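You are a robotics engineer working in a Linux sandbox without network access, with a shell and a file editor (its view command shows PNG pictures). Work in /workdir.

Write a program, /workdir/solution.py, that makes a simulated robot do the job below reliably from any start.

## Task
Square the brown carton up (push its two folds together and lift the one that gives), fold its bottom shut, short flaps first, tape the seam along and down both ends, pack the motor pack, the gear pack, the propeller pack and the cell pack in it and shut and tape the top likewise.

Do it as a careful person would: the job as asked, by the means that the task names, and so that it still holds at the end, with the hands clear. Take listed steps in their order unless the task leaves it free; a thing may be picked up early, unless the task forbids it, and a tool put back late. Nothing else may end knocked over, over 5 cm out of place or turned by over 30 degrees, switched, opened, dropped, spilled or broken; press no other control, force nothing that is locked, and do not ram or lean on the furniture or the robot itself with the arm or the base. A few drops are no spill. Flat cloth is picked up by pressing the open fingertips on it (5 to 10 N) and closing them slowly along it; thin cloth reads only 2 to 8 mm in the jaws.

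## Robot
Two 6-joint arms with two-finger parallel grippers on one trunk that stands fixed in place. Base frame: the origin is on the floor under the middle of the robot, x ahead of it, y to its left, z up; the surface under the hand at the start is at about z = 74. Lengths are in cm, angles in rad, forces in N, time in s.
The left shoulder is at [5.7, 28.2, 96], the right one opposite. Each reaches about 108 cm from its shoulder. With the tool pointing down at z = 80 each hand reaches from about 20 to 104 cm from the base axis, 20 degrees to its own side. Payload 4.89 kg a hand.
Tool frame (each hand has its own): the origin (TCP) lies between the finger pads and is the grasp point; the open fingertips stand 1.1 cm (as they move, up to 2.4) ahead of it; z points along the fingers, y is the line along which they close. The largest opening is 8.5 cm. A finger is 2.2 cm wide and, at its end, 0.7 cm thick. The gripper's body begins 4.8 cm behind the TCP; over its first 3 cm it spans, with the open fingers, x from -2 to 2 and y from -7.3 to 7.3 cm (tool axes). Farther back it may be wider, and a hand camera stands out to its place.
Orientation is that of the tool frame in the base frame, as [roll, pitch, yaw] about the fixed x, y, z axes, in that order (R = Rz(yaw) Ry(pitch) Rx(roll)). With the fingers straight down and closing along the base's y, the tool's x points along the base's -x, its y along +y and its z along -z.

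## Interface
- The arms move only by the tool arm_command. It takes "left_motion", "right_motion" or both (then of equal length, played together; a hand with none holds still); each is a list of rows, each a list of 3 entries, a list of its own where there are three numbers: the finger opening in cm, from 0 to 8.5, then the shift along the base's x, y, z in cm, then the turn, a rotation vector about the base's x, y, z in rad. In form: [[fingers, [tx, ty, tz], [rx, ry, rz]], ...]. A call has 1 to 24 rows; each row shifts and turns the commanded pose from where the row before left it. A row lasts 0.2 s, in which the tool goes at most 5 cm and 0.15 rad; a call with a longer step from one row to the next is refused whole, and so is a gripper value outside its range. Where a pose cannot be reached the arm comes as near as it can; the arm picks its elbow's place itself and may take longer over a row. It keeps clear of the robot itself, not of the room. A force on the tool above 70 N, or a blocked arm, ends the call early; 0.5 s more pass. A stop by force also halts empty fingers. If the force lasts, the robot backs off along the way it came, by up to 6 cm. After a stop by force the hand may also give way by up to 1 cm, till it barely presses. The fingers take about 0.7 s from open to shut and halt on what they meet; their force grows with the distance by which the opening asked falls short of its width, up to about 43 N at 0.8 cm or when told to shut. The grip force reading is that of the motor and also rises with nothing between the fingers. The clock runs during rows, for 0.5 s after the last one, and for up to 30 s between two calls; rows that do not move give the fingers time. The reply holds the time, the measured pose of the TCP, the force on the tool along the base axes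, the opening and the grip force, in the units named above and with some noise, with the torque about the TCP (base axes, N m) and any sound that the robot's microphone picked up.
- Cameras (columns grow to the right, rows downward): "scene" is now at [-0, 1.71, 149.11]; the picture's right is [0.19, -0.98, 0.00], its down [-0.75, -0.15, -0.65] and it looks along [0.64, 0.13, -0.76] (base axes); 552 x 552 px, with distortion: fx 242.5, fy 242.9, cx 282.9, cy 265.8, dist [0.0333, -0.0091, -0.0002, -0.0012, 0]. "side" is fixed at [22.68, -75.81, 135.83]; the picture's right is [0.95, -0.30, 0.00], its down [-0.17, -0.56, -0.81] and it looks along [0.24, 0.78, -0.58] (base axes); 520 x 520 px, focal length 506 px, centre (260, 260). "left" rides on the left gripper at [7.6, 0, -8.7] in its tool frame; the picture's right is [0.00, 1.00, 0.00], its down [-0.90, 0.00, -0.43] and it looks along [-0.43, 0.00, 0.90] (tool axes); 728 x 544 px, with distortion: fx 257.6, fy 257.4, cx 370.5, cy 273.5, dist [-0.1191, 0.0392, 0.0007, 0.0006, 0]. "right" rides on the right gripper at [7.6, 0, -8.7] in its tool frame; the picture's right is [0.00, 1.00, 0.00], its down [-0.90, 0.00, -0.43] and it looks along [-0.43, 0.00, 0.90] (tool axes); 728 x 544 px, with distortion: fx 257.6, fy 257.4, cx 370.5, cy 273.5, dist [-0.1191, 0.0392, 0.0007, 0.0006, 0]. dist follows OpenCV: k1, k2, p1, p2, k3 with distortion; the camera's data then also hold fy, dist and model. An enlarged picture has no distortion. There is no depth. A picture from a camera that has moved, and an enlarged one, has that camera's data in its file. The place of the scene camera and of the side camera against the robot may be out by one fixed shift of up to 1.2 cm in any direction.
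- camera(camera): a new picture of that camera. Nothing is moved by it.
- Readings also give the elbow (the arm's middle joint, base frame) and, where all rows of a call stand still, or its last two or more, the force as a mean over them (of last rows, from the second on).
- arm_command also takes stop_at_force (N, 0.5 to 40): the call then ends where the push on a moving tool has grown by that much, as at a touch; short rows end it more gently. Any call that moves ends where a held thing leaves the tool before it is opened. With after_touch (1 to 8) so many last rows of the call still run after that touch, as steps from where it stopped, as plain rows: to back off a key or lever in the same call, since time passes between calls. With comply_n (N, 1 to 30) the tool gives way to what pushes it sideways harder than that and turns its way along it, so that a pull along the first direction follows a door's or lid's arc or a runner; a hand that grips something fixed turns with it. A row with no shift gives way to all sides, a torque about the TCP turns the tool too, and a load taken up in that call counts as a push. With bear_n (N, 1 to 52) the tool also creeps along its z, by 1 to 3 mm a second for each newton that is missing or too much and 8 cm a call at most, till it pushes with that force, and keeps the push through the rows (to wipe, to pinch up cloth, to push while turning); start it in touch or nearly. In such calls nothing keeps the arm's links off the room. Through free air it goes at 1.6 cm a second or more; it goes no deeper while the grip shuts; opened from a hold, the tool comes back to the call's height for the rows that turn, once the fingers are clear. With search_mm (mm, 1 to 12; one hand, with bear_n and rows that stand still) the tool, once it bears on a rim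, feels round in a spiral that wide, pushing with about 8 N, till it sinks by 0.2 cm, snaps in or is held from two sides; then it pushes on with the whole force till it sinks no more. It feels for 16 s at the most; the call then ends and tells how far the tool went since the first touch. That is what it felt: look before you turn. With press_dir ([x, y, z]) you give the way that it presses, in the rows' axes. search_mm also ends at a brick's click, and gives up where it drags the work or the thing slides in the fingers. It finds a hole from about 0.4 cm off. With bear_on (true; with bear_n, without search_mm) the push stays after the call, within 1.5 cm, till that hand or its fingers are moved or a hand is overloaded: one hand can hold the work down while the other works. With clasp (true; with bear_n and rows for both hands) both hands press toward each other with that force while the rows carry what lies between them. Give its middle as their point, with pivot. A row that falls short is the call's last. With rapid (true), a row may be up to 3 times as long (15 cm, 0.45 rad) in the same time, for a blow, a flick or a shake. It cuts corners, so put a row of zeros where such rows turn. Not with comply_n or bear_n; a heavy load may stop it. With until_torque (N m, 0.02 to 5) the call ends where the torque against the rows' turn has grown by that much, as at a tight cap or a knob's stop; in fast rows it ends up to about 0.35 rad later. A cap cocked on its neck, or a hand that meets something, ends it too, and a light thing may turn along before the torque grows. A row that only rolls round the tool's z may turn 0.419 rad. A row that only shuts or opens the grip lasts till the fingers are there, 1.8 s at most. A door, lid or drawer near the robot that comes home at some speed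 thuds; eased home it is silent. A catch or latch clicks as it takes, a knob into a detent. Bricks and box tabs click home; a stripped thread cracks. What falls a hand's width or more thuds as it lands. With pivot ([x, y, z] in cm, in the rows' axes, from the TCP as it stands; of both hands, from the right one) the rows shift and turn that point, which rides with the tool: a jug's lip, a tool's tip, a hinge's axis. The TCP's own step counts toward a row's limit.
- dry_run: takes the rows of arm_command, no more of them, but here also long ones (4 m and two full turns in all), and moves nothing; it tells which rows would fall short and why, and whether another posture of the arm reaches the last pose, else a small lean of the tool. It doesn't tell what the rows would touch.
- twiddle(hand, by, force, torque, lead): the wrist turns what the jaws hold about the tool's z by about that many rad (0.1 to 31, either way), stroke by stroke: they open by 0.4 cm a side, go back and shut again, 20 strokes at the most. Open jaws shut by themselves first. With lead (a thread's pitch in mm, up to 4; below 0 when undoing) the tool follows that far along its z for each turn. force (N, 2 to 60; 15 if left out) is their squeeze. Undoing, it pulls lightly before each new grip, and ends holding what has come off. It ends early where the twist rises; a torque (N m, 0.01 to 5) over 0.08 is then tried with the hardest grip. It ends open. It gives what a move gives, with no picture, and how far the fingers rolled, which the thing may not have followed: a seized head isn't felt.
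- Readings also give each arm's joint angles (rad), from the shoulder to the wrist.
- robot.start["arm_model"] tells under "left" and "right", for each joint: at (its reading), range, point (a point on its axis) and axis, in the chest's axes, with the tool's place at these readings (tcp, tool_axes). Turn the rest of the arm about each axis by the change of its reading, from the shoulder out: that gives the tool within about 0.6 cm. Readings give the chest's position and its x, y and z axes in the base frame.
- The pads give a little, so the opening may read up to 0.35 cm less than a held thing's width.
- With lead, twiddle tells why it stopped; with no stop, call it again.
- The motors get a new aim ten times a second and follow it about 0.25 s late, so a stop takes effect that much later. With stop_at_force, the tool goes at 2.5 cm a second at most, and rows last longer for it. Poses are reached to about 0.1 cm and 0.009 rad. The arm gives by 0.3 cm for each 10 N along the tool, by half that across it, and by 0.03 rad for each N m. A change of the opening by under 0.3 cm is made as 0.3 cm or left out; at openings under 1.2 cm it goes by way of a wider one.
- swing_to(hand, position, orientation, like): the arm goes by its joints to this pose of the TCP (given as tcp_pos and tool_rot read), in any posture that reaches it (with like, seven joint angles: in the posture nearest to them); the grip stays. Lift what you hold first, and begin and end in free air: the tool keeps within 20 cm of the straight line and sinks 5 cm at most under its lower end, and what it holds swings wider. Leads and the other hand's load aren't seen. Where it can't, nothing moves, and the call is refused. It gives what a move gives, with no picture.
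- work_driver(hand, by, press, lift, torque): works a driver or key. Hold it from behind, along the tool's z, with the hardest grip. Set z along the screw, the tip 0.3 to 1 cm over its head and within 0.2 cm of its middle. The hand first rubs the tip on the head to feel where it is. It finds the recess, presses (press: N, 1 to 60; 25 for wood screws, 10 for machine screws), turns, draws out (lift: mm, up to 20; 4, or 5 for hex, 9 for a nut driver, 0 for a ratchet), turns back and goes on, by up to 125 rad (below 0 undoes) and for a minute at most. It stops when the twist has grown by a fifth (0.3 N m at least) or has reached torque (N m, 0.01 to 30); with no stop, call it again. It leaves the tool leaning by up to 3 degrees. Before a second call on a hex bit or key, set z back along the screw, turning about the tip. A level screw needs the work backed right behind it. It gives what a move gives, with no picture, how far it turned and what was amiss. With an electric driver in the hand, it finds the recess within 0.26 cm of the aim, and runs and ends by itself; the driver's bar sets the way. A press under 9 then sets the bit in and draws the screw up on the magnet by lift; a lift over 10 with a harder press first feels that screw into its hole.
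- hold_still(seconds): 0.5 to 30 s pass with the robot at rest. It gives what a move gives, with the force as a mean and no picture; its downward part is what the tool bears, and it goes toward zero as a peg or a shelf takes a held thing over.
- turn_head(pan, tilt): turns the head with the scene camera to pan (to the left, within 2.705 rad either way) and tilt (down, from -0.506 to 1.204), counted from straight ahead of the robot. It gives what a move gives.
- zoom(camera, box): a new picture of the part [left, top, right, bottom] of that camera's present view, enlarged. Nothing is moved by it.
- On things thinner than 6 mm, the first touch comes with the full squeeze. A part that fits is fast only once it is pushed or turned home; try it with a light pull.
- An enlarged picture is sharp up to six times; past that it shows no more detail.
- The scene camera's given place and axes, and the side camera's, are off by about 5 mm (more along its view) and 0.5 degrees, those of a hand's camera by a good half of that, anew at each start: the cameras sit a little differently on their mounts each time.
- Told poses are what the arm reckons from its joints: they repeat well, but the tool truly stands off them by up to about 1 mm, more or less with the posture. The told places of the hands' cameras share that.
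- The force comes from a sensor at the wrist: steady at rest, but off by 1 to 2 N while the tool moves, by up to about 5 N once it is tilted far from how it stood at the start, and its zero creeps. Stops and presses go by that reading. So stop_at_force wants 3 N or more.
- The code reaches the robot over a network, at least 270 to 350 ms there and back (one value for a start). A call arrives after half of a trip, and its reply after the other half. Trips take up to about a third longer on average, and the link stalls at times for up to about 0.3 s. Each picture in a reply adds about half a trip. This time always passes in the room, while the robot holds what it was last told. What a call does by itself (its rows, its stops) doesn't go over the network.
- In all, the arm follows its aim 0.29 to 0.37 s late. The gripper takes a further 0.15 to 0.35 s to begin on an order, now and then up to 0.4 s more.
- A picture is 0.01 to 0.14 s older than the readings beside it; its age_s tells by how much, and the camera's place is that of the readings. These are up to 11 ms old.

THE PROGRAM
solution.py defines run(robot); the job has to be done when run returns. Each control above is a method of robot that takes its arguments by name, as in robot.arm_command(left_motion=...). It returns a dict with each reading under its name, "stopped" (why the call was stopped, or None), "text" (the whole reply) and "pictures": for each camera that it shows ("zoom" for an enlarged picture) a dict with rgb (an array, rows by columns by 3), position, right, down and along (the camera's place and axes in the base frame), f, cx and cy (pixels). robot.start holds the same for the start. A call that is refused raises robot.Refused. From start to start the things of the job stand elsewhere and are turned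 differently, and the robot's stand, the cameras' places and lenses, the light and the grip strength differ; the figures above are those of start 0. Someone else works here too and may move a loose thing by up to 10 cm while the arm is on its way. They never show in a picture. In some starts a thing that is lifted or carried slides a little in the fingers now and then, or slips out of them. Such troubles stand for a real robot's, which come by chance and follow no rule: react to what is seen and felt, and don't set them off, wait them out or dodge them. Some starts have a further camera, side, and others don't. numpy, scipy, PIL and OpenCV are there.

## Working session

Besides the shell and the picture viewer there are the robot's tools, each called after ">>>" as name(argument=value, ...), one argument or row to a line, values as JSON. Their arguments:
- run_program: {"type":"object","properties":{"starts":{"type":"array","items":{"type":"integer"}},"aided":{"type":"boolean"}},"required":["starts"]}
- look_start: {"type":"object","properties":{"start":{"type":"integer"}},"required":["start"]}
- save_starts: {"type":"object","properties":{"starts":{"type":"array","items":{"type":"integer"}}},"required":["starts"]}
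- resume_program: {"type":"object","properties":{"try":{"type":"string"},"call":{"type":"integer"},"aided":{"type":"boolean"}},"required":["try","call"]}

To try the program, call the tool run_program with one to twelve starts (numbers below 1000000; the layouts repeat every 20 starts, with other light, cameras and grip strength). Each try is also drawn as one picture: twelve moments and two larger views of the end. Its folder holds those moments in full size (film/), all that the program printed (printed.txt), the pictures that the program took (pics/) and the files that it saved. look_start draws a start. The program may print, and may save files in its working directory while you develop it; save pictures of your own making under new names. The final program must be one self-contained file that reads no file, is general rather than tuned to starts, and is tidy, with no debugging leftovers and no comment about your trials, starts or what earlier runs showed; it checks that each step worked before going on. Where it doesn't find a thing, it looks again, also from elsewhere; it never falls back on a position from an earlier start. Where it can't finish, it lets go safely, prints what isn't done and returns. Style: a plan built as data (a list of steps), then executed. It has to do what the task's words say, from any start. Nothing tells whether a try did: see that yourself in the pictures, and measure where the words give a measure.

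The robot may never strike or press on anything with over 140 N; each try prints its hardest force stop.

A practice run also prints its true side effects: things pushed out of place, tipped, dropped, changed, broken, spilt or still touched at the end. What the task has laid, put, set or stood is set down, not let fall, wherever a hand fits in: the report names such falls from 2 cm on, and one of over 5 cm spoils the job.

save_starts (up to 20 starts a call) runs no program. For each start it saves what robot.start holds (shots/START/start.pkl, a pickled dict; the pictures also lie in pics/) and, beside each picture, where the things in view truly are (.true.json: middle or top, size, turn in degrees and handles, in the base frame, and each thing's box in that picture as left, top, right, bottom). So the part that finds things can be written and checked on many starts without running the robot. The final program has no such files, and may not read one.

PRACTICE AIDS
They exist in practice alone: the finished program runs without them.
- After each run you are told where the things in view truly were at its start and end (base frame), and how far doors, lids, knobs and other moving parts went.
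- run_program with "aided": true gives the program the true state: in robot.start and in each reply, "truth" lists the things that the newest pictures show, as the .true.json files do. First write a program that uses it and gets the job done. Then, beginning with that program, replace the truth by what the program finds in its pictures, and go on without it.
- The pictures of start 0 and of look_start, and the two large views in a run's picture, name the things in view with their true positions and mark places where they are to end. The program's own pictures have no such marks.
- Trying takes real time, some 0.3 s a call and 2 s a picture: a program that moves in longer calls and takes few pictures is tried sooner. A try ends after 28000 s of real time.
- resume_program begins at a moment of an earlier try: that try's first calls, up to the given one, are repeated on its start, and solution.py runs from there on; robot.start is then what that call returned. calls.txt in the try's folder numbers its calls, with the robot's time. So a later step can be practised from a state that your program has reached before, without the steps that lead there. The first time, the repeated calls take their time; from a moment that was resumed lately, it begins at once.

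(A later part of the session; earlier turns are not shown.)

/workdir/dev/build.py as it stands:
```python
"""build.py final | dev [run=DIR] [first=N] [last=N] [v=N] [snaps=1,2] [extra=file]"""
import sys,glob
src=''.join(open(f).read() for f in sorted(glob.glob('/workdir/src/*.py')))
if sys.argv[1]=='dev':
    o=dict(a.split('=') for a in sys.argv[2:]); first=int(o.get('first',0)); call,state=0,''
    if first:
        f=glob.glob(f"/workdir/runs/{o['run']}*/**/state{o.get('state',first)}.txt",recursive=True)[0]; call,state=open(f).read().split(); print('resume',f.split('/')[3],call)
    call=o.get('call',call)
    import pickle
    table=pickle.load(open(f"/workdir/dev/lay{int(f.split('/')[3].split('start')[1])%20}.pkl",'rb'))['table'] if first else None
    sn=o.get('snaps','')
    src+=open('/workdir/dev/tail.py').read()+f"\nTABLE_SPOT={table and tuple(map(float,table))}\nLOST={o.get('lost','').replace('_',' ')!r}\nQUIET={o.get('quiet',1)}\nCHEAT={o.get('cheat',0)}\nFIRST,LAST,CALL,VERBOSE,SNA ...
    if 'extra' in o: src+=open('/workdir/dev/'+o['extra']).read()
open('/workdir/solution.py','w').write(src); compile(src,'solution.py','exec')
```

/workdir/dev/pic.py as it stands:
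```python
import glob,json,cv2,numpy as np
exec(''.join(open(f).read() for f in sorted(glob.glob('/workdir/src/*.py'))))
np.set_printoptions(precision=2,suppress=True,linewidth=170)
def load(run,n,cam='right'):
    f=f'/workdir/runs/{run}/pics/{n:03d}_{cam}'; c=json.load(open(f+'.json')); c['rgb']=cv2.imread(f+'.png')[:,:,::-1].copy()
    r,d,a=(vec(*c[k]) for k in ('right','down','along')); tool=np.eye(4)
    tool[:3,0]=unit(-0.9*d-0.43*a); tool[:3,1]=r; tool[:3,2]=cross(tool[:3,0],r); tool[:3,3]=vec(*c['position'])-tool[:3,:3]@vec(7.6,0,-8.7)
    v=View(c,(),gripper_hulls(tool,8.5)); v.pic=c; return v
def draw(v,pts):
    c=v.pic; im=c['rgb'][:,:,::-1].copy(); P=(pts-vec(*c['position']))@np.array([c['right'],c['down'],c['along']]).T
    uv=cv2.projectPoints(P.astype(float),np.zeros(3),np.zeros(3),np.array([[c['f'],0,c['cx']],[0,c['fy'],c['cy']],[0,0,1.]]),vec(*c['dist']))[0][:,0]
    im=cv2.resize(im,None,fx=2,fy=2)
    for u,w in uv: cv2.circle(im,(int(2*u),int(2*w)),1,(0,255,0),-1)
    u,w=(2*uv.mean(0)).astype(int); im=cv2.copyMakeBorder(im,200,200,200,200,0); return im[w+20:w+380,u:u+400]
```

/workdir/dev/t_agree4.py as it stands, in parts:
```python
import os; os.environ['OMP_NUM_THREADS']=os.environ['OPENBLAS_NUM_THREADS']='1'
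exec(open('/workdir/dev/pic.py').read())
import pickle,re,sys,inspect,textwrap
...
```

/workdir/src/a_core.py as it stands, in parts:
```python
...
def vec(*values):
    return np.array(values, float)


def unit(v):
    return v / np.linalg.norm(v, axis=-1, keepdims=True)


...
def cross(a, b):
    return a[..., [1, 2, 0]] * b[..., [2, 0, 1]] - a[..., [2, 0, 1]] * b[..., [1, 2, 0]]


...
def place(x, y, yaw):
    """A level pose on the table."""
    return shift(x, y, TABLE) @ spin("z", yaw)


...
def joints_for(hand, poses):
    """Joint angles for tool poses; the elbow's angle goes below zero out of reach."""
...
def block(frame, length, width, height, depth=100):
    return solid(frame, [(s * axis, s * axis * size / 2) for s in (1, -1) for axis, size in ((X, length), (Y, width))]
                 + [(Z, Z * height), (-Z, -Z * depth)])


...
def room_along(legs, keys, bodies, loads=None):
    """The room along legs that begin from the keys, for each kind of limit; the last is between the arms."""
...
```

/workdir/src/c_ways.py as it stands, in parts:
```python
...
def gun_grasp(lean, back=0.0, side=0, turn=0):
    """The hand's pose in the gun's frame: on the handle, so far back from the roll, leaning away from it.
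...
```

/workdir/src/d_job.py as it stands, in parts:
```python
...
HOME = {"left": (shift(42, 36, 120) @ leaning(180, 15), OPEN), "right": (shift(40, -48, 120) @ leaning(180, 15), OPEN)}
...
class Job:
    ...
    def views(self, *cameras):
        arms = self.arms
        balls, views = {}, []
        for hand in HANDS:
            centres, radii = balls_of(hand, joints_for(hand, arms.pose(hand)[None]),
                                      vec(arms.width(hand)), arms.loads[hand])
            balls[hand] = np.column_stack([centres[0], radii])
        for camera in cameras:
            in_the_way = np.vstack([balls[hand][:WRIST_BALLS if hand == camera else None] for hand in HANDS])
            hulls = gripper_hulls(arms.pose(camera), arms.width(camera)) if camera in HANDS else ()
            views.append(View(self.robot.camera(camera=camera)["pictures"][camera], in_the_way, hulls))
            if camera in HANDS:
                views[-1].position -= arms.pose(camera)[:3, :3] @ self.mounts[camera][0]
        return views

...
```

View /workdir/pics/m.png

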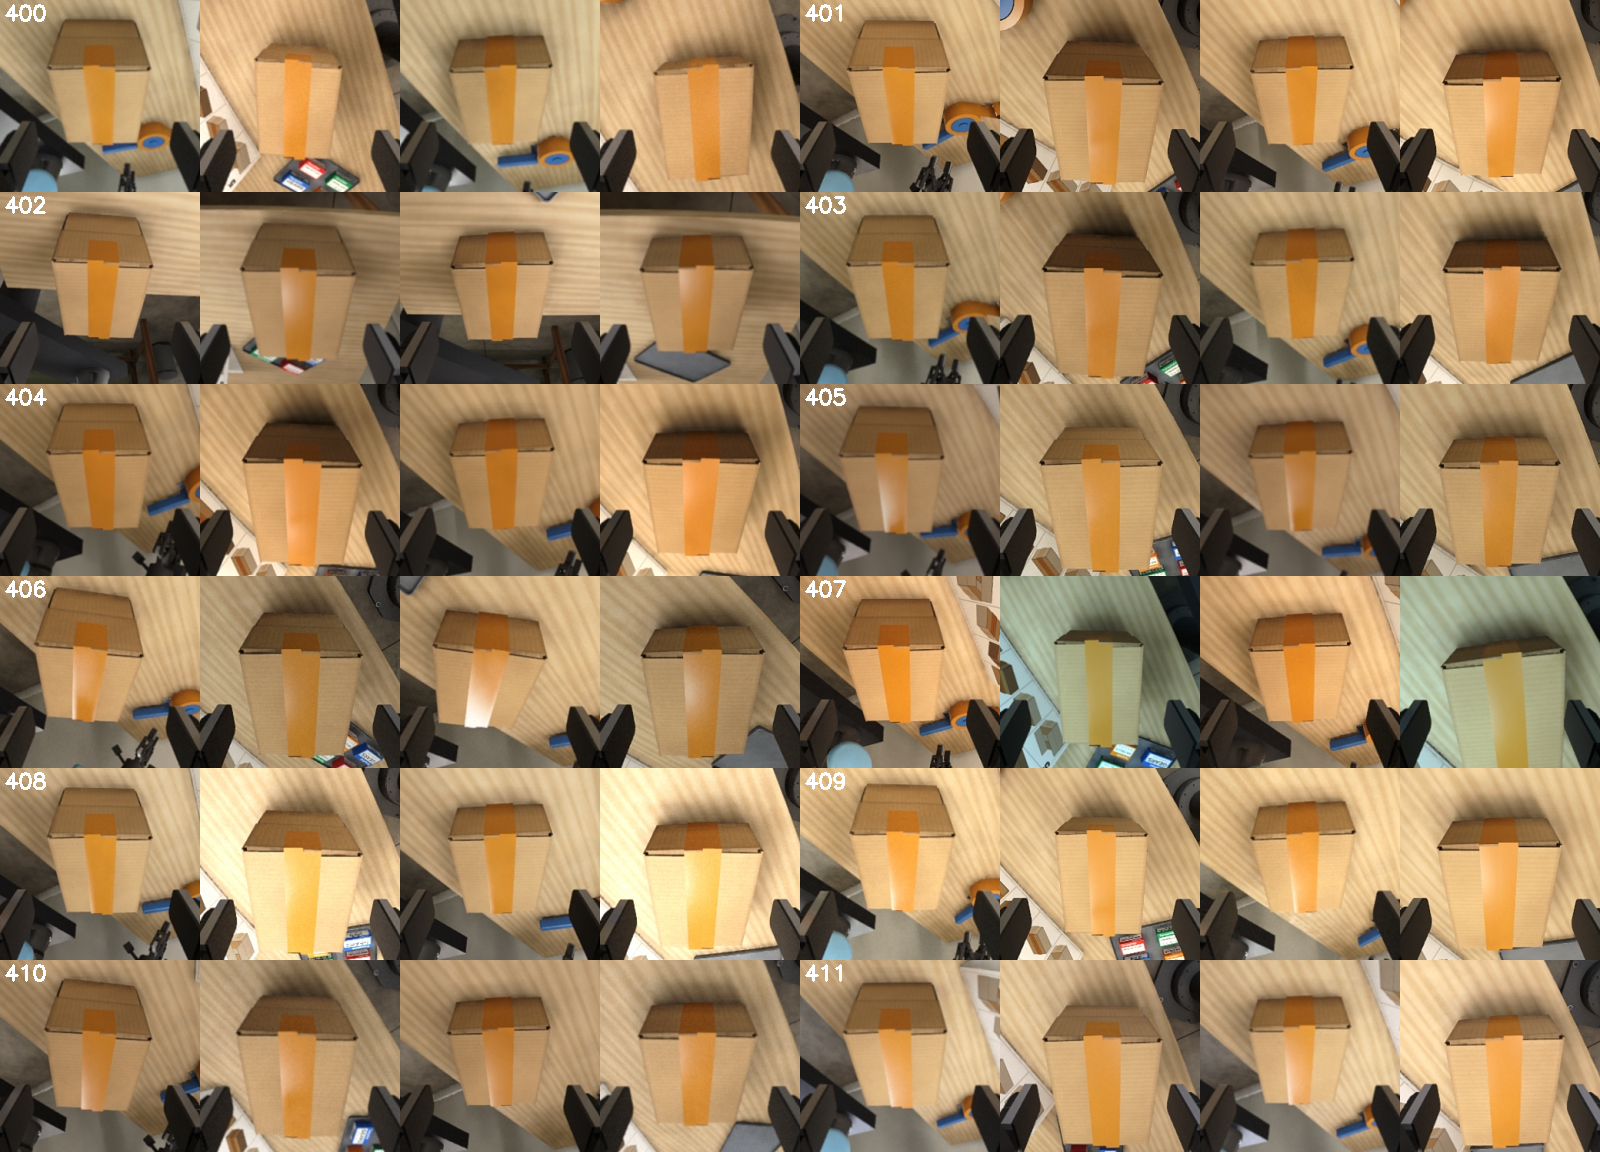

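View /workdir/runs/093_start400/film.png

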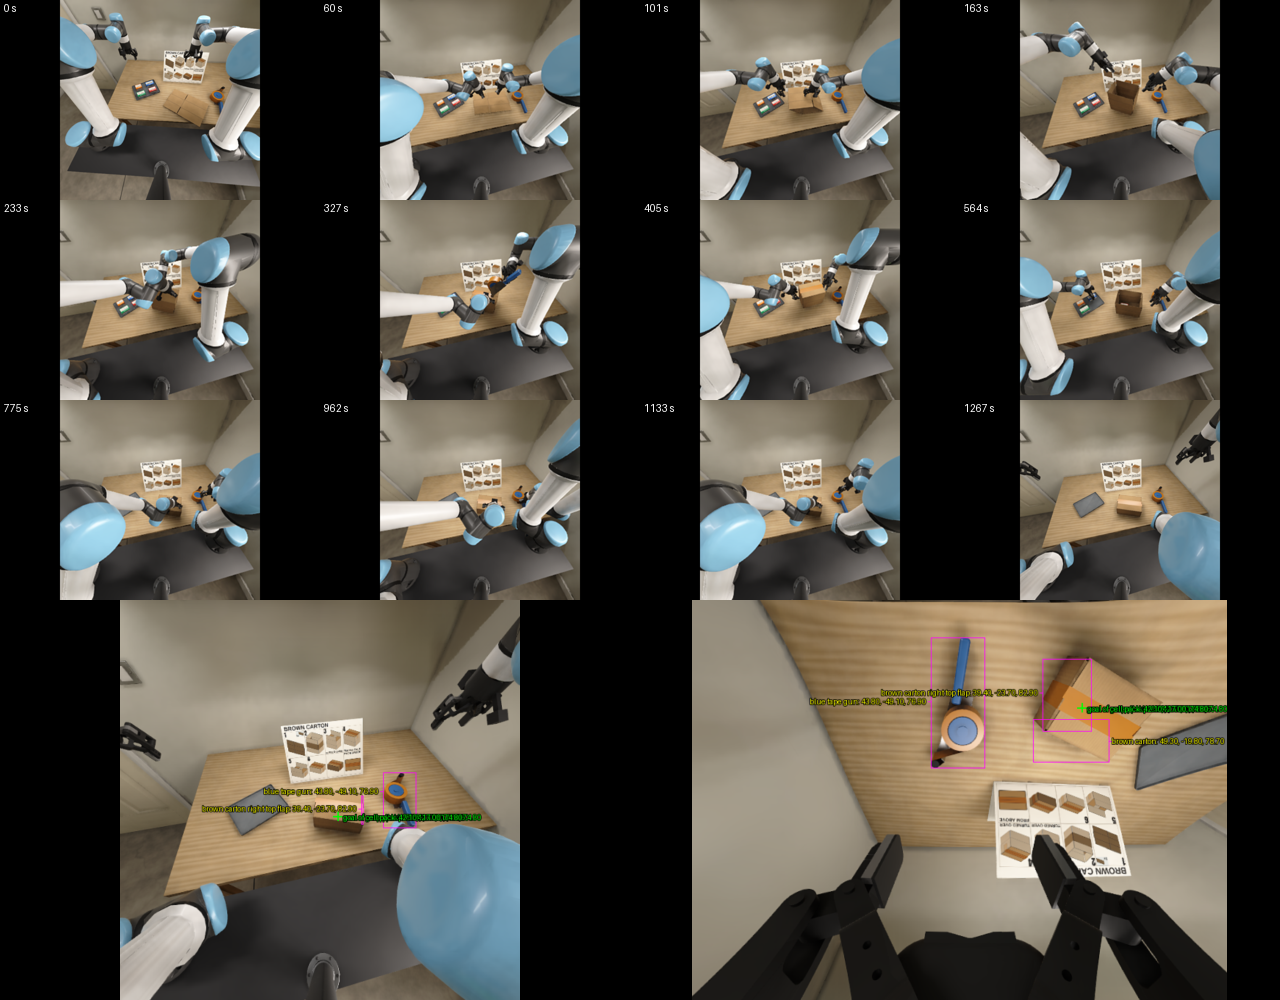

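```bash
cd /workdir && python3 - <<'EOF'
exec(open('/workdir/dev/pic.py').read())
R='093_start400'; ims=[]
for n in (360,365,413,418,424,429,434,440,451,461,464,467):
    v=load(R,n); c=v.pic
    r,d,a=(vec(*c[k]) for k in ('right','down','along')); tool=np.eye(4)
    tool[:3,0]=unit(-0.9*d-0.43*a); tool[:3,1]=r; tool[:3,2]=cross(tool[:3,0],r); tool[:3,3]=vec(*c['position'])-tool[:3,:3]@vec(7.6,0,-8.7)
    print(n,tool[:3,3],'z',tool[:3,2],'y',tool[:3,1])
    im=cv2.resize(c['rgb'][:,:,::-1],(400,300)).copy(); cv2.putText(im,str(n),(4,20),0,0.7,(255,255,255),2); ims.append(im)
cv2.imwrite('pics/m.png',np.vstack([np.hstack(ims[i:i+4]) for i in (0,4,8)]))
EOF
grep -n "def standing_keys" -A32 src/c_ways.py; grep -n "def standing_up_room" -A16 src/d_job.py; grep -n "USUAL_GUN =\|GUN_SPREAD =\|USUAL_GUN, GUN\|^TIGHT" src/*.py; grep -n "def grasp_seen" -A22 src/*.py
```

```text
360 [ 39.13 -49.96  77.33] z [ 0.14 -0.02 -0.99] y [0.17 0.99 0.  ]
365 [ 48.56  -2.48 106.33] z [-0.92  0.36 -0.14] y [0.35 0.93 0.05]
413 [ 41.82 -51.27  98.37] z [-0.79  0.36 -0.49] y [0.42 0.91 0.01]
418 [ 41.65 -51.27  98.5 ] z [-0.77  0.35 -0.53] y [0.41 0.91 0.  ]
424 [ 41.67 -51.18  98.49] z [-0.76  0.35 -0.54] y [0.41 0.91 0.01]
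429 [ 41.71 -51.35  98.63] z [-0.76  0.34 -0.56] y [0.41 0.91 0.  ]
434 [ 41.64 -51.21  98.59] z [-0.76  0.34 -0.55] y [0.41 0.91 0.  ]
440 [ 41.69 -51.22  98.48] z [-0.76  0.34 -0.55] y [0.41 0.91 0.  ]
451 [ 40.58 -26.5  117.86] z [-0.04 -0.11 -0.99] y [-0.89  0.46 -0.02]
461 [ 39.41 -10.19 116.8 ] z [ 0.03 -0.38 -0.93] y [1.   0.06 0.  ]
464 [ 46.94 -48.96 101.33] z [-0.04  0.06 -1.  ] y [0.85 0.53 0.  ]
467 [ 44.61 -48.98 101.47] z [-0.02  0.34 -0.94] y [-1.   -0.07 -0.01]
207:def standing_keys(gun, grasp, draw, turn):
208-    """The gun is stood up, so that it hangs from the fingers. Its nose stays just off the table meanwhile."""
209-    return [(gun @ shift(4.5 - draw * share, 0, 0.8 + 20.3 * sin(72 * share)) @ spin("z", turn * share)
210-             @ spin("y", 72 * share) @ shift(-4.5) @ grasp, 0.0) for share in np.linspace(0, 1, 9)]
211-
212-
213-def taping_key(top, grasp, x, z, pitch):
214-    """The roller's axis at (x, z) of the carton's top frame, the handle so steeply ahead of it."""
215-    gun = top @ shift(x, 0, z) @ spin("y", pitch) @ spin("x", 90) @ shift(-ROLLER[0], -ROLLER[1], -GUN_AXIS)
216-    return gun @ grasp, 0.0
217-
218-
219-def seam_hold_key(top):
220-    """The left hand with a finger on each long flap, at the seam's far end."""
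221-    return touching(top, (-9, 1.9, 0), leaning(60, 42), 7, 1.1, -3.8)
222-
223-
224-def lane_hold_key(top):
225-    """The left hand on the flap beside the tape's lane."""
226-    return touching(top, (-3, 6.2, 0), leaning(90, 40), 6, 1.1)
227-
228-
229-def taping_outline(top, grasp):
230-    """The taping in a few keys, for planning."""
231-    rolling = [(14, 4, 87), (13, -TAPE_LEG, 95), (WALL, 0.5, 95), (6, 1.2, 86)]
232-    ending = [(-3, 1.2, 70), (-10.9, 1.2, 45), (-WALL, -0.3, 35), (-WALL, -TAPE_LEG, 35),
233-              (-WALL - 2, -TAPE_LEG, 53), (-WALL - 3, 4, 55)]
234-    return [{"left": [hold(top)], "right": [taping_key(top, grasp, *at) for at in stations]}
235-            for hold, stations in ((seam_hold_key, rolling), (lane_hold_key, rolling[-1:] + ending))]
236-
237-
238-def top_of(carton, height):
239-    return carton @ shift(z=height + LONG_HINGE + BOARD / 2)
510:    def standing_up_room(self, gun, grasp, carton, keys, draw, turn):
511-        way = standing_keys(gun, grasp, draw, turn)
512-        return room_along([{"right": [raised(way[0], 8), *way[::2]]}], keys, self.fixtures(GUN) + [carton.body()],
513-                          {"right": load_of(GUN, grasp)})
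514-
515-    def working_room(self, height, x, y, yaw, gun_lean):
516-        pose, grasp = place(x, y, yaw), gun_grasp(gun_lean)
517-        crept = pose @ CREEP[height]
518-        bodies, holding = self.fixtures(GUN), {"right": load_of(GUN, grasp)}
519-        legs = [*short_flap_legs(pose, height).values(), *long_flap_legs(crept, height).values()]
520-        if height == UPRIGHT:    # packing needs reach, and some to spare
521-            legs.insert(0, {"left": [packing_key(shift(1.5, -2.5) @ pose, -1, OVER_FLAPS)]})
522-        return np.concatenate([self.standing_room(Carton(pose, 1)) - 2, room_along(legs, HOME, bodies),
523-                               room_along(taping_outline(top_of(crept, height), grasp), HOME, bodies, holding)])
524-
525-    def carrying_room(self, start, end, grips):
526-        bodies = carry_bodies(start, end)
src/d_job.py:139:TIGHT = -0.6    # the least room that will do, since balls overstate the hands
src/d_job.py:144:USUAL_GUN, GUN_SPREAD = (26, 0, -15), (9, 6, 30)    # the hand's lean; how the gun is drawn back and turned
src/d_job.py:550:        in_reach = search(lambda *settings: gun_room(self.carton, *settings), USUAL_GUN, GUN_SPREAD, 5, 24)[1] > 0
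src/d_job.py:730:        grasp = gun_grasp(search(room_of, USUAL_GUN, GUN_SPREAD, 5, 24)[0][0])
src/b_sight.py:373:def grasp_seen(view, tool, grasp):
src/b_sight.py-374-    """The hand's pose in the frame of the gun that it holds, from the outline of the blue handle, and the fit.
src/b_sight.py-375-
src/b_sight.py-376-    Since the given grasp, the gun may have slid along its handle and turned about the pads.
src/b_sight.py-377-    """
src/b_sight.py-378-    normals = unit(np.array([point for point in lattice(2, 2, 2) if abs(point).max() == 2], float))
src/b_sight.py-379-    handle = np.sign(normals + 1e-9) * (6.15, 0.75, 1.15) + 0.35 * normals + (0.6, 0, 2.9)
src/b_sight.py-380-    red, _, blue = cv2.split(view.rgb)
src/b_sight.py-381-
src/b_sight.py-382-    def grasp_at(slide, turn, aside):
src/b_sight.py-383-        return shift(-slide, -aside) @ about(grasp[:3, 3], spin("y", -turn)) @ grasp
src/b_sight.py-384-
src/b_sight.py-385-    def fit(seat, slopes):
src/b_sight.py-386-        pixels = view.pixels(carried(tool @ np.linalg.inv(grasp_at(*seat)), handle))
src/b_sight.py-387-        hull = cv2.convexHull(pixels.astype(np.float32))[:, 0]
src/b_sight.py-388-        hull = np.vstack([hull, hull[:1]])
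src/b_sight.py-389-        gone = np.append(0, np.linalg.norm(np.diff(hull, axis=0), axis=1).cumsum())
src/b_sight.py-390-        u, v = (np.interp(np.linspace(0, gone[-1], 161), gone, side).astype(np.float32) for side in hull.T)
src/b_sight.py-391-        inward = unit(np.stack([-np.gradient(v), np.gradient(u)], -1))
src/b_sight.py-392-        return np.tanh(dot(cv2.remap(slopes, u[None], v[None], cv2.INTER_LINEAR)[0], inward)).mean() * gone[-1] / 850
src/b_sight.py-393-
src/b_sight.py-394-    cell = vec(0.2, 1.2, 0.1)
src/b_sight.py-395-    seats = lattice(10, 8, 0) * cell + (0.8, 6, 0)
```

View /workdir/pics/m.png

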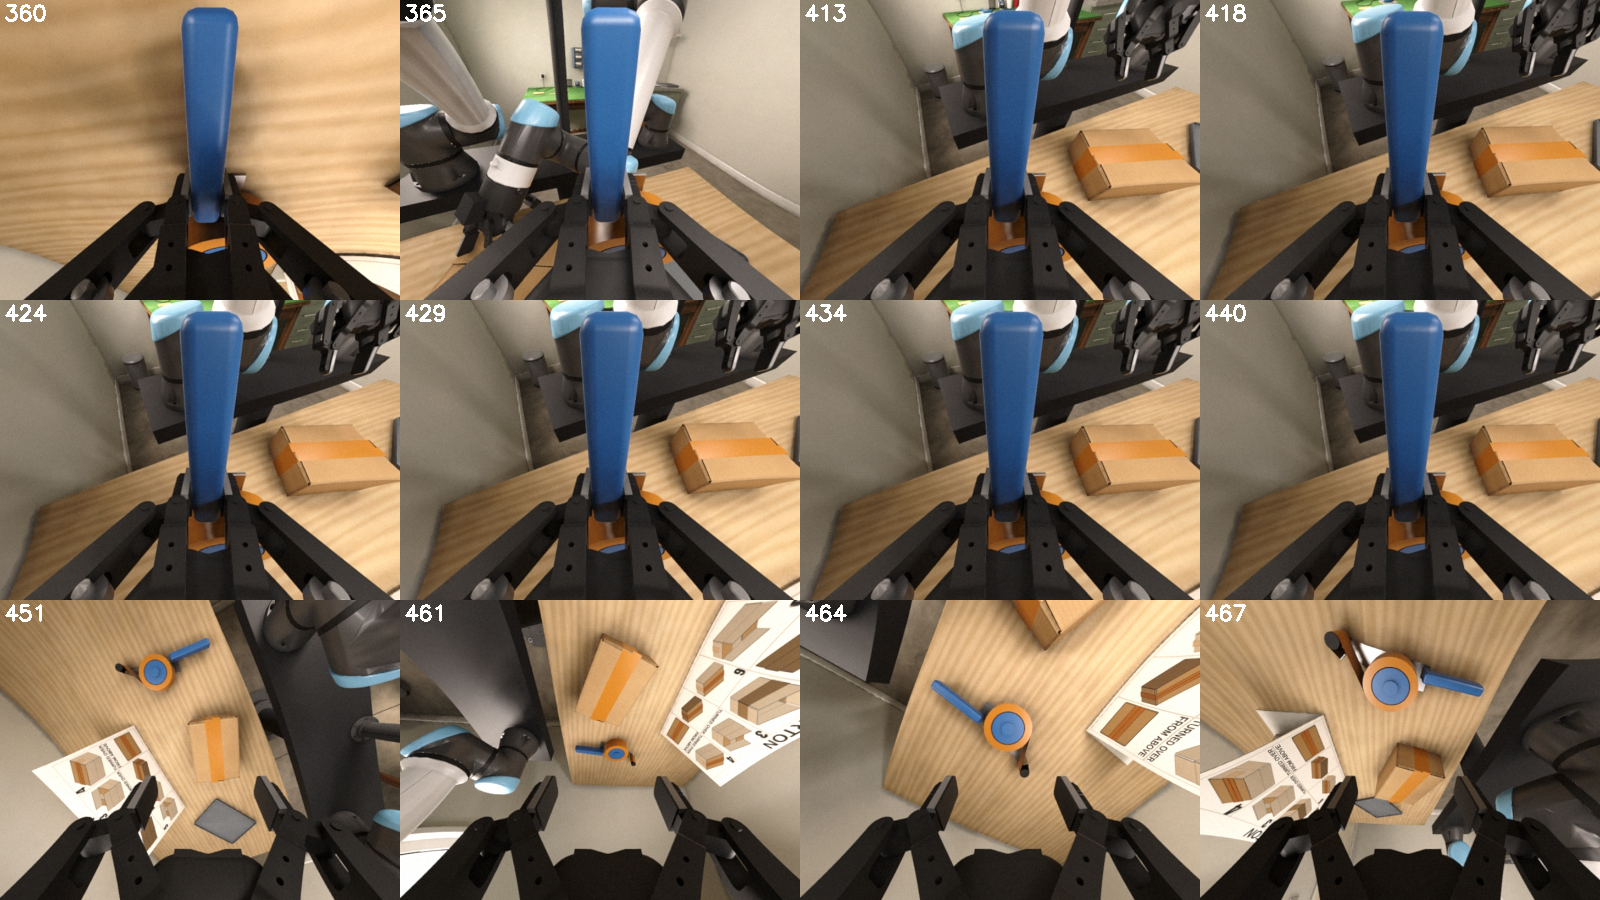

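```bash
cd /workdir && python3 dev/build.py dev v=1 && sed -n '/    def follow(/,/    def follow_gently/p' src/a_core.py
```

```text
    def follow(self, leg, step=3.0, turn=0.12, **options):
        """Plays a leg in straight lines. Tells whether it was stopped by a touch that was asked for."""
        rows = self.rows_for(leg, step, turn)
        done, total, repeated = 0, len(rows[next(iter(leg))]), []
        while done < total:
            motions = {}
            for hand in leg:
                motions[hand + "_motion"] = motion = []
                for key in rows[hand][done:done + 24]:
                    by, twist = difference(self.keys[hand][0], key[0])
                    by, twist = by / max(1, np.linalg.norm(by) / 4.99), twist / max(1, np.linalg.norm(twist) / 0.149)
                    motion.append([float(key[1]), by.tolist(), twist.tolist()])
                    self.keys[hand] = moved(self.keys[hand][0], by, twist), key[1]
            self.take(self.robot.arm_command(**motions, **options))
            stopped = self.reading["stopped"]
            if stopped:
                self.resume_from_reading(HANDS)
            for hand in leg:
                if self.holds(hand) and self.width(hand) < self.keys[hand][1] + 0.15:
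                    self.loads[hand] = NO_LOAD
                    raise Slip(f"what the {hand} hand held has slipped out")
            if not stopped:
                done += 24
            elif "left the tool" in stopped:
                row = done + int(stopped.split()[3]) - 1
                done = row + (repeated.count(row) > 1)
                repeated.append(row)
            elif "stop_at_force" in options:
                return True
            else:
                raise Failure("a move was " + stopped)
        for hand in leg:
            by, twist = difference(self.keys[hand][0], self.pose(hand))
            if np.linalg.norm(by) > 2.0 or np.linalg.norm(twist) > 0.15:
                self.resume_from_reading(leg)
                raise Failure(f"the {hand} hand fell short of its way")
        return False

    def follow_gently(self, leg, step, force=25):
```

>>> run_program(
  starts=[400],
)

```text
start 400: the program ran to its end; ended at 908 s after 375 calls; force stops 0; side effects: none; picture: runs/094_start400/film.png
truly, at the start (base frame, cm): brown carton middle [42.0, -12.7, 74.2], turned -119.0 degrees; motor pack middle [53.4, 13.5, 75.9], turned 118.0 degrees; brown carton inside top [38.5, -10.8, 81.8], turned -119.0 degrees; gear pack middle [61.4, 17.7, 75.7], turned 118.0 degrees; propeller pack middle [47.8, 24.1, 75.6], turned 118.0 degrees; cell pack middle [55.8, 28.3, 76.0], turned 118.0 degrees; carton leaflet middle [76.3, -17.8, 87.3], turned -92.0 degrees; packing tray middle [54.6, 20.9, 74.7], turned 28.0 degrees; brown carton left top flap middle [50.4, -13.9, 74.8], turned to 0.0 degrees (shut 90.0, open 0.0); brown carton front top flap middle [49.3, -16.7, 74.2], turned to 0.0 degrees (shut 90.0, open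 0.0); brown carton left wall middle [43.4, -10.1, 74.8], turned to 2.0 degrees (shut 90.0, open 0.0); brown carton back top flap middle [42.1, -29.9, 75.1], turned to 0.0 degrees (shut 90.0, open 0.0); blue tape gun middle [44.4, -49.2, 76.9], turned -9.0 degrees; brown carton back wall middle [34.7, -25.8, 75.1], turned to 178.0 degrees (shut 90.0, open 0.0); brown carton left bottom flap middle [36.5, -6.2, 74.8], turned to 0.0 degrees (shut 90.0, open 0.0)
truly, at the end (base frame, cm): brown carton middle [49.2, -19.0, 78.7], turned -110.0 degrees; motor pack middle [43.5, -12.6, 76.2], turned 70.0 degrees; brown carton inside top [42.0, -16.4, 74.8], turned -110.0 degrees; gear pack middle [40.2, -21.4, 76.0], turned 70.0 degrees; propeller pack middle [43.5, -12.6, 78.9], turned 70.0 degrees; cell pack middle [40.2, -21.4, 78.9], turned 70.0 degrees; blue tape gun middle [43.8, -49.1, 76.9], turned -10.0 degrees; brown carton right top flap middle [39.4, -23.1, 82.9], turned to 90.0 degrees (shut 90.0, open 0.0)
truly, parts that move: brown carton left top flap turns from 90 (shut) to 0 (open) degrees: 0 at the start, 0 to 95 on the way, 89.9 at the end; brown carton front top flap turns from 90 (shut) to 0 (open) degrees: 0 at the start, -14.6 to 90.3 on the way, 90.2 at the end; brown carton left wall turns from 90 (shut) to 0 (open) degrees: 2 at the start, 2 to 135 on the way, 87.5 at the end; brown carton back top flap turns from 90 (shut) to 0 (open) degrees: 0 at the start, 0 to 90.3 on the way, 90.3 at the end; brown carton back wall turns from 90 (shut) to 0 (open) degrees: 178 at the start, 45 to 178 on the way, 92.5 at the end; brown carton left bottom flap turns from 90 (shut) to 0 (open) degrees: 0 at the start, 0 to 92.3 on the way, 89.7 at the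 end; brown carton right wall turns from 90 (shut) to 0 (open) degrees: 2 at the start, 2 to 135 on the way, 87.5 at the end; brown carton back bottom flap turns from 90 (shut) to 0 (open) degrees: 0 at the start, -13 to 90.3 on the way, 90 at the end
#38 tape the top @321 797s
  324 grasp slide 0.2 turn 1.4 fit 0.93 err 
  329 813s move:1258 r3 l[-0.9 -2.4 11.1] R[4.1 4.7 -5.8]w2.20 [11.51 -4.07 95.  ] heard: snap, rip
  357 858s move:1258 r2 l[0.9 0.1 11.9] R[-5.1 4.8 -3.5]w2.20 [-11.64  -5.8   35.  ] heard: snap, rip
  359 862s move:1258 r3 l[1.0 -0.7 11.4] R[-2.8 5.1 -5.9]w2.20 [-11.88  -5.8   49.  ] heard: snap
  361 865s tape:2043 r5 L[-0.8 -0.9 -0.6]w6.03 r[0.0 4.9 -5.9] STOP row 3 (left hand): the held thing left the tool; 
#39 put the tape gun back after the top @362 867s
  364 grasp slide 0.1 turn 0.9 fit 0.79 err 
  366 882s set_down:tape gun r8 l[-0.2 -0.8 0.0] R[-0.3 -1.0 -4.4]w2.20 STOP row 4 (right hand): the force on the tool changed
  369 see_thing tape gun [34.0 -49.1 -10.0] fit 0.49
#40 check the top's tape @369 885s
  372 carton 3,4 moved [0.4 0.5 -0.7] fit 0.37
  374 carton 3,4 moved [-0.3 0.3 0.3] fit 0.38
#41 slide the tray back if it was moved @374 901s
#42 take the hands clear @374 901s
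Done.
END @375 908s
```

```bash
cd /workdir && cat > solution.py <<'EOF'
def run(robot):
    print("\n".join(l[:420] for l in robot.start["text"].splitlines() if not l.startswith(("left_", "chest", "head"))))
EOF
```

```text
(no output)
```

>>> resume_program(
  try="093_start400",
  call=367,
)

```text
start 400: the program ran to its end; ended at 883 s after 0 calls; force stops 0; side effects: kit gun is still touched; picture: runs/095_start400/film.png
truly, at the start (base frame, cm): brown carton middle [42.0, -12.7, 74.2], turned -119.0 degrees; motor pack middle [53.4, 13.5, 75.9], turned 118.0 degrees; brown carton inside top [38.5, -10.8, 81.8], turned -119.0 degrees; gear pack middle [61.4, 17.7, 75.7], turned 118.0 degrees; propeller pack middle [47.8, 24.1, 75.6], turned 118.0 degrees; cell pack middle [55.8, 28.3, 76.0], turned 118.0 degrees; carton leaflet middle [76.3, -17.8, 87.3], turned -92.0 degrees; packing tray middle [54.6, 20.9, 74.7], turned 28.0 degrees; brown carton left top flap middle [50.4, -13.9, 74.8], turned to 0.0 degrees (shut 90.0, open 0.0); brown carton front top flap middle [49.3, -16.7, 74.2], turned to 0.0 degrees (shut 90.0, open 0.0); brown carton left wall middle [43.4, -10.1, 74.8], turned to 2.0 degrees (shut 90.0, open 0.0); brown carton back top flap middle [42.1, -29.9, 75.1], turned to 0.0 degrees (shut 90.0, open 0.0); blue tape gun middle [44.4, -49.2, 76.9], turned -9.0 degrees; brown carton back wall middle [34.7, -25.8, 75.1], turned to 178.0 degrees (shut 90.0, open 0.0); brown carton left bottom flap middle [36.5, -6.2, 74.8], turned to 0.0 degrees (shut 90.0, open 0.0)
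truly, at the end (base frame, cm): brown carton middle [49.3, -19.7, 78.7], turned -111.0 degrees; motor pack middle [43.6, -13.2, 76.2], turned 70.0 degrees; brown carton inside top [42.1, -17.0, 74.8], turned -111.0 degrees; gear pack middle [40.3, -21.9, 76.0], turned 69.0 degrees; propeller pack middle [43.6, -13.2, 78.9], turned 70.0 degrees; cell pack middle [40.2, -22.0, 78.9], turned 69.0 degrees; blue tape gun middle [43.7, -49.0, 78.1], turned -10.0 degrees; brown carton back top flap middle [38.3, -16.2, 83.3], turned to 90.3 degrees (shut 90.0, open 0.0); brown carton back wall middle [34.7, -14.9, 78.7], turned to 92.5 degrees (shut 90.0, open 0.0); brown carton left top flap middle [44.6, -10.9, 82.9], turned to 89.9 degrees (shut 90.0, open 0.0); brown carton front top flap middle [45.7, -18.4, 83.3], turned to 90.2 degrees (shut 90.0, open 0.0); brown carton right wall middle [38.2, -27.3, 78.7], turned to 87.5 degrees (shut 90.0, open 0.0); brown carton back bottom flap middle [38.3, -16.2, 74.2], turned to 90.0 degrees (shut 90.0, open 0.0); brown carton right bottom flap middle [39.4, -23.7, 74.5], turned to 89.7 degrees (shut 90.0, open 0.0); brown carton left wall middle [45.8, -7.3, 78.7], turned to 87.5 degrees (shut 90.0, open 0.0); brown carton left bottom flap middle [44.6, -10.9, 74.5], turned to 89.7 degrees (shut 90.0, open 0.0)
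truly, parts that move: brown carton left top flap turns from 90 (shut) to 0 (open) degrees: 0 at the start, 0 to 92 on the way, 89.9 at the end; brown carton front top flap turns from 90 (shut) to 0 (open) degrees: 0 at the start, -14.5 to 90.3 on the way, 90.2 at the end; brown carton left wall turns from 90 (shut) to 0 (open) degrees: 2 at the start, 2 to 135 on the way, 87.5 at the end; brown carton back top flap turns from 90 (shut) to 0 (open) degrees: 0 at the start, 0 to 90.3 on the way, 90.3 at the end; brown carton back wall turns from 90 (shut) to 0 (open) degrees: 178 at the start, 45 to 178 on the way, 92.5 at the end; brown carton left bottom flap turns from 90 (shut) to 0 (open) degrees: 0 at the start, 0 to 91.6 on the way, 89.7 at the end; brown carton back bottom flap turns from 90 (shut) to 0 (open) degrees: 0 at the start, -14.3 to 90.3 on the way, 90 at the end; brown carton front bottom flap turns from 90 (shut) to 0 (open) degrees: 0 at the start, 0 to 90.3 on the way, 90 at the end
clock: 882.9
right_tcp_pos: [38.57, -49.86, 78.4]
right_tool_rot: [-3.14, 0.237, 2.969]
right_wrist_force: [0.9, -1.3, -3.9]
right_wrist_torque: [0.13, 0.45, 0.06]
right_gripper_width: 2.2
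right_gripper_force: 29.4
right_joint angles: [-0.752, 0.134, 0.0, 2.779, 3.114, 1.443, -0.565]
right_elbow: [10.6, -45.41, 138.1]
right joints allow a turn about the tool's z of: [3.491, -2.443]
```

```bash
cd /workdir && cat solution.py && python3 - <<'EOF'
import pickle,glob
s=pickle.load(open(sorted(glob.glob('/workdir/shots/*/start.pkl'))[0],'rb'))
m=s['arm_model']['right']
js=m['joints'] if isinstance(m,dict) and 'joints' in m else m
print([j['range'] for j in js] if isinstance(js,list) else m)
EOF
grep -n "def joint_room" -B2 -A32 src/a_core.py | head -90; grep -n "^def room_along" -A32 src/*.py
```

```text
def run(robot):
    print("\n".join(l[:420] for l in robot.start["text"].splitlines() if not l.startswith(("left_", "chest", "head"))))
{'at': [0.12793, 0.00244, 0.0, 1.88757, 1.89002, 1.5708, 0.12497], 'range': [[-2.96706, 2.96706], [-1.65806, 1.95477], [0.0, 0.0], [0.03491, 2.86234], [-1.15192, 4.76475], [-2.96706, 2.96706], [-3.05433, 3.05433]], 'point': [[6.0, -42.0, 0.0], [4.24, -28.31, 0.0], [4.24, -28.31, 0.0], [6.02, -41.29, 42.5], [42.93, -36.54, 30.2], [41.31, -23.95, 30.2], [51.23, -22.67, 20.2]], 'axis': [[0.0, 0.0, 1.0], [-0.1276, 0.9918, 0.0], [0.0, 0.0, 0.0], [-0.1276, 0.9918, 0.0], [0.1276, -0.9918, 0.0], [-0.9918, -0.1276, 0.0001], [-0.0001, 0.0, -1.0]], 'slides': [False, False, False, False, False, False, False], 'tcp': [51.23, -22.67, 5.99], 'tool_axes': [[-1.0, -0.0029, 0.0001], [-0.0029, 1.0, 0.0], [-0.0001, 0.0, -1.0]]}
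src/a_core.py:270:def room_along(legs, keys, bodies, loads=None):
src/a_core.py-271-    """The room along legs that begin from the keys, for each kind of limit; the last is between the arms."""
src/a_core.py-272-    track = moments(legs, keys)
src/a_core.py-273-    joints = {hand: np.unwrap(joints_for(hand, np.array([pose for pose, _ in track[hand]])), axis=0) for hand in HANDS}
src/a_core.py-274-    openings = {hand: np.array([opening for _, opening in track[hand]], float) for hand in HANDS}
src/a_core.py-275-    loads = {hand: (loads or {}).get(hand, NO_LOAD) for hand in HANDS}
src/a_core.py-276-    moving = [hand for hand in HANDS if any(hand in leg for leg in legs)]
src/a_core.py-277-    return clearance(joints, openings, loads, bodies, moving).min(1)
src/a_core.py-278-
src/a_core.py-279-
src/a_core.py-280-def merit(room):
src/a_core.py-281-    """Scarce room weighs heavily, plenty of it hardly counts."""
src/a_core.py-282-    return -np.log(np.exp(-np.maximum(room, -50) / 1.5).sum() + 0.02) * 1.5
src/a_core.py-283-
src/a_core.py-284-
src/a_core.py-285-def search(room_of, usual, spread, rounds=8, batch=40):
src/a_core.py-286-    """Settings near the usual ones that leave the most room, and the least room they leave."""
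src/a_core.py-287-    rng = np.random.default_rng(0)
src/a_core.py-288-    usual, spread = np.array(usual, float), np.array(spread, float)
src/a_core.py-289-    tried, middle, width = [], usual, spread
src/a_core.py-290-    for _ in range(rounds):
src/a_core.py-291-        for settings in [middle, *(middle + width * rng.normal(size=(batch, len(usual))))]:
src/a_core.py-292-            settings = np.clip(settings, usual - 2 * spread, usual + 2 * spread)
src/a_core.py-293-            room = room_of(*settings)
src/a_core.py-294-            tried.append((merit(room) - 0.1 * (((settings - usual) / spread) ** 2).sum(), room.min(), settings))
src/a_core.py-295-        tried.sort(key=lambda entry: -entry[0])
src/a_core.py-296-        best = np.array([settings for _, _, settings in tried[:8]])
src/a_core.py-297-        middle, width = best.mean(0), best.std(0) * 1.2 + 0.04 * spread
src/a_core.py-298-    return tried[0][2], tried[0][1]
src/a_core.py-299-
src/a_core.py-300-
src/a_core.py-301-# ------------------------------------------------------------------ moving
src/a_core.py-302-
```

>>> resume_program(
  try="093_start400",
  call=368,
)

```text
start 400: the program ran to its end; ended at 884 s after 0 calls; force stops 0; side effects: kit gun is still touched; picture: runs/096_start400/film.png
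truly, at the start (base frame, cm): brown carton middle [42.0, -12.7, 74.2], turned -119.0 degrees; motor pack middle [53.4, 13.5, 75.9], turned 118.0 degrees; brown carton inside top [38.5, -10.8, 81.8], turned -119.0 degrees; gear pack middle [61.4, 17.7, 75.7], turned 118.0 degrees; propeller pack middle [47.8, 24.1, 75.6], turned 118.0 degrees; cell pack middle [55.8, 28.3, 76.0], turned 118.0 degrees; carton leaflet middle [76.3, -17.8, 87.3], turned -92.0 degrees; packing tray middle [54.6, 20.9, 74.7], turned 28.0 degrees; brown carton left top flap middle [50.4, -13.9, 74.8], turned to 0.0 degrees (shut 90.0, open 0.0); brown carton front top flap middle [49.3, -16.7, 74.2], turned to 0.0 degrees (shut 90.0, open 0.0); brown carton left wall middle [43.4, -10.1, 74.8], turned to 2.0 degrees (shut 90.0, open 0.0); brown carton back top flap middle [42.1, -29.9, 75.1], turned to 0.0 degrees (shut 90.0, open 0.0); blue tape gun middle [44.4, -49.2, 76.9], turned -9.0 degrees; brown carton back wall middle [34.7, -25.8, 75.1], turned to 178.0 degrees (shut 90.0, open 0.0); brown carton left bottom flap middle [36.5, -6.2, 74.8], turned to 0.0 degrees (shut 90.0, open 0.0)
truly, at the end (base frame, cm): brown carton middle [49.3, -19.7, 78.7], turned -111.0 degrees; blue tape gun middle [43.7, -49.1, 77.7], turned -10.0 degrees; brown carton back top flap middle [38.3, -16.2, 83.3], turned to 90.3 degrees (shut 90.0, open 0.0); brown carton right top flap middle [39.4, -23.7, 82.9], turned to 89.9 degrees (shut 90.0, open 0.0); brown carton back wall middle [34.7, -14.9, 78.7], turned to 92.5 degrees (shut 90.0, open 0.0); brown carton left top flap middle [44.6, -10.9, 82.9], turned to 89.9 degrees (shut 90.0, open 0.0); brown carton front top flap middle [45.7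, -18.4, 83.3], turned to 90.2 degrees (shut 90.0, open 0.0); brown carton right wall middle [38.2, -27.3, 78.7], turned to 87.5 degrees (shut 90.0, open 0.0); brown carton right bottom flap middle [39.4, -23.7, 74.5], turned to 89.7 degrees (shut 90.0, open 0.0); brown carton left wall middle [45.8, -7.3, 78.7], turned to 87.5 degrees (shut 90.0, open 0.0); brown carton front bottom flap middle [45.7, -18.4, 74.2], turned to 90.0 degrees (shut 90.0, open 0.0)
truly, parts that move: brown carton left top flap turns from 90 (shut) to 0 (open) degrees: 0 at the start, 0 to 89.9 on the way, 89.9 at the end; brown carton front top flap turns from 90 (shut) to 0 (open) degrees: 0 at the start, 0 to 90.2 on the way, 90.2 at the end; brown carton left wall turns from 90 (shut) to 0 (open) degrees: 2 at the start, 2 to 87.5 on the way, 87.5 at the end; brown carton back top flap turns from 90 (shut) to 0 (open) degrees: 0 at the start, 0 to 90.3 on the way, 90.3 at the end; brown carton back wall turns from 90 (shut) to 0 (open) degrees: 178 at the start, 92.5 to 178 on the way, 92.5 at the end; brown carton left bottom flap turns from 90 (shut) to 0 (open) degrees: 0 at the start, 0 to 0 on the way, 0 at the end; brown carton right top flap turns from 90 (shut) to 0 (open) degrees: 89.9 at the start, 89.9 to 89.9 on the way, 89.9 at the end; brown carton right wall turns from 90 (shut) to 0 (open) degrees: 87.5 at the start, 87.5 to 87.5 on the way, 87.5 at the end
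clock: 884.2
right_tcp_pos: [38.56, -49.89, 78.02]
right_tool_rot: [-3.14, 0.237, 2.969]
right_wrist_force: [0.6, -1.1, -3.6]
right_wrist_torque: [0.12, 0.43, 0.06]
right_gripper_width: 2.2
right_gripper_force: 29.4
right_joint angles: [-0.752, 0.159, 0.0, 2.78, 3.14, 1.443, -0.567]
right_elbow: [11.4, -46.11, 138.0]
right hand out of reach, approached as far as the arm can: row 2 (row 2: the arm would meet the robot's body; short by 0.4 cm and 0.0 rad)
right joints allow a turn about the tool's z of: [3.491, -2.443]
```

```bash
cd /workdir && cp backup/solution_093.py solution.py && md5sum solution.py
```

```text
f1e43139ce2e4698b1777112c58edac2  solution.py
```

```bash
cd /workdir && sed -n '/^def clearance/,/^def moments/p' src/a_core.py && grep -n "^ROBOT\|^BODY\|^STAND\|^SHOULDER\|^LIMIT\|^BALLS\|^ARM" -A4 src/a_core.py | head -50; python3 - <<'EOF'
exec(open('/workdir/dev/pic.py').read())
T=np.eye(4); T[:3,:3]=Rotation.from_euler('xyz',[-3.14,0.237,2.969]).as_matrix()
for p in ([38.57,-49.86,78.4],[38.56,-49.89,78.02],[38.56,-49.89,77.6],[38.56,-49.89,77.2],[39.56,-49.89,77.2],[40.56,-49.89,77.2]):
    T[:3,3]=p; print(p,joints_for('right',T[None])[0],room_along([{'right':[(T.copy(),2.2)]}],HOME,[block(place(0,200,0),1,1,1)]))
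print('lean of gun_grasp(26):',np.degrees(np.arccos(-gun_grasp(26)[2,2])),gun_grasp(26)[:3,2:].T)
EOF
```

```text
def clearance(joints, openings, loads, bodies, hands=HANDS):
    """For each kind of limit and each moment, the arms' room; a rad of a joint counts as 20 cm."""
    room, shy = [], {}
    for hand in HANDS:
        centres, radii = balls_of(hand, joints[hand], openings[hand], loads[hand])
        shy[hand] = centres, radii + np.pad(SHYNESS, (0, len(radii) - len(SHYNESS)))
        if hand in hands:
            lower, radii = centres[:, WRIST_BALLS:], radii[WRIST_BALLS:]
            room += [20 * np.minimum(joints[hand] - JOINT_LOW, JOINT_HIGH - joints[hand]).min(1),
                     gaps(lower, radii, centres[:, :UPPER_BALLS], shy[hand][1][:UPPER_BALLS]),
                     (distance_to(bodies + ROBOT_BODY, lower) - radii).min(1),
                     (lower[:, radii > 1.2, 2] - radii[radii > 1.2] - TABLE).min(1) + 1.5]
    room.append(gaps(*shy["left"], *shy["right"]))
    return np.array(room)


def moments(legs, keys):
240:ROBOT_BODY = [block(shift(0, 0, 0), 34, 130, 80), block(shift(-4, 0, 0), 20, 16, 160)]
241-
242-
243-def clearance(joints, openings, loads, bodies, hands=HANDS):
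244-    """For each kind of limit and each moment, the arms' room; a rad of a joint counts as 20 cm."""
[38.57, -49.86, 78.4] [-0.75  0.13  2.78  3.11  1.44 -0.57] [-0.56 -1.34  9.06  8.28 41.15]
[38.56, -49.89, 78.02] [-0.75  0.16  2.78  3.14  1.44 -0.57] [-0.61 -1.39  9.05  7.9  41.17]
[38.56, -49.89, 77.6] [-0.75  0.19  2.78  3.17  1.44 -0.57] [-0.66 -1.43  9.05  7.48 41.17]
[38.56, -49.89, 77.2] [-0.75  0.21  2.79  3.2   1.44 -0.57] [-0.7  -1.45  9.05  7.08 41.17]
[39.56, -49.89, 77.2] [-0.72  0.23  2.76  3.19  1.45 -0.54] [-0.15 -0.35 10.05  7.08 40.88]
[40.56, -49.89, 77.2] [-0.7   0.24  2.73  3.18  1.45 -0.51] [ 0.4   0.74 11.05  7.08 40.61]
lean of gun_grasp(26): 25.999999999999996 [[ 0.44  0.   -0.9 ]
 [ 4.25 -0.    3.44]]
```

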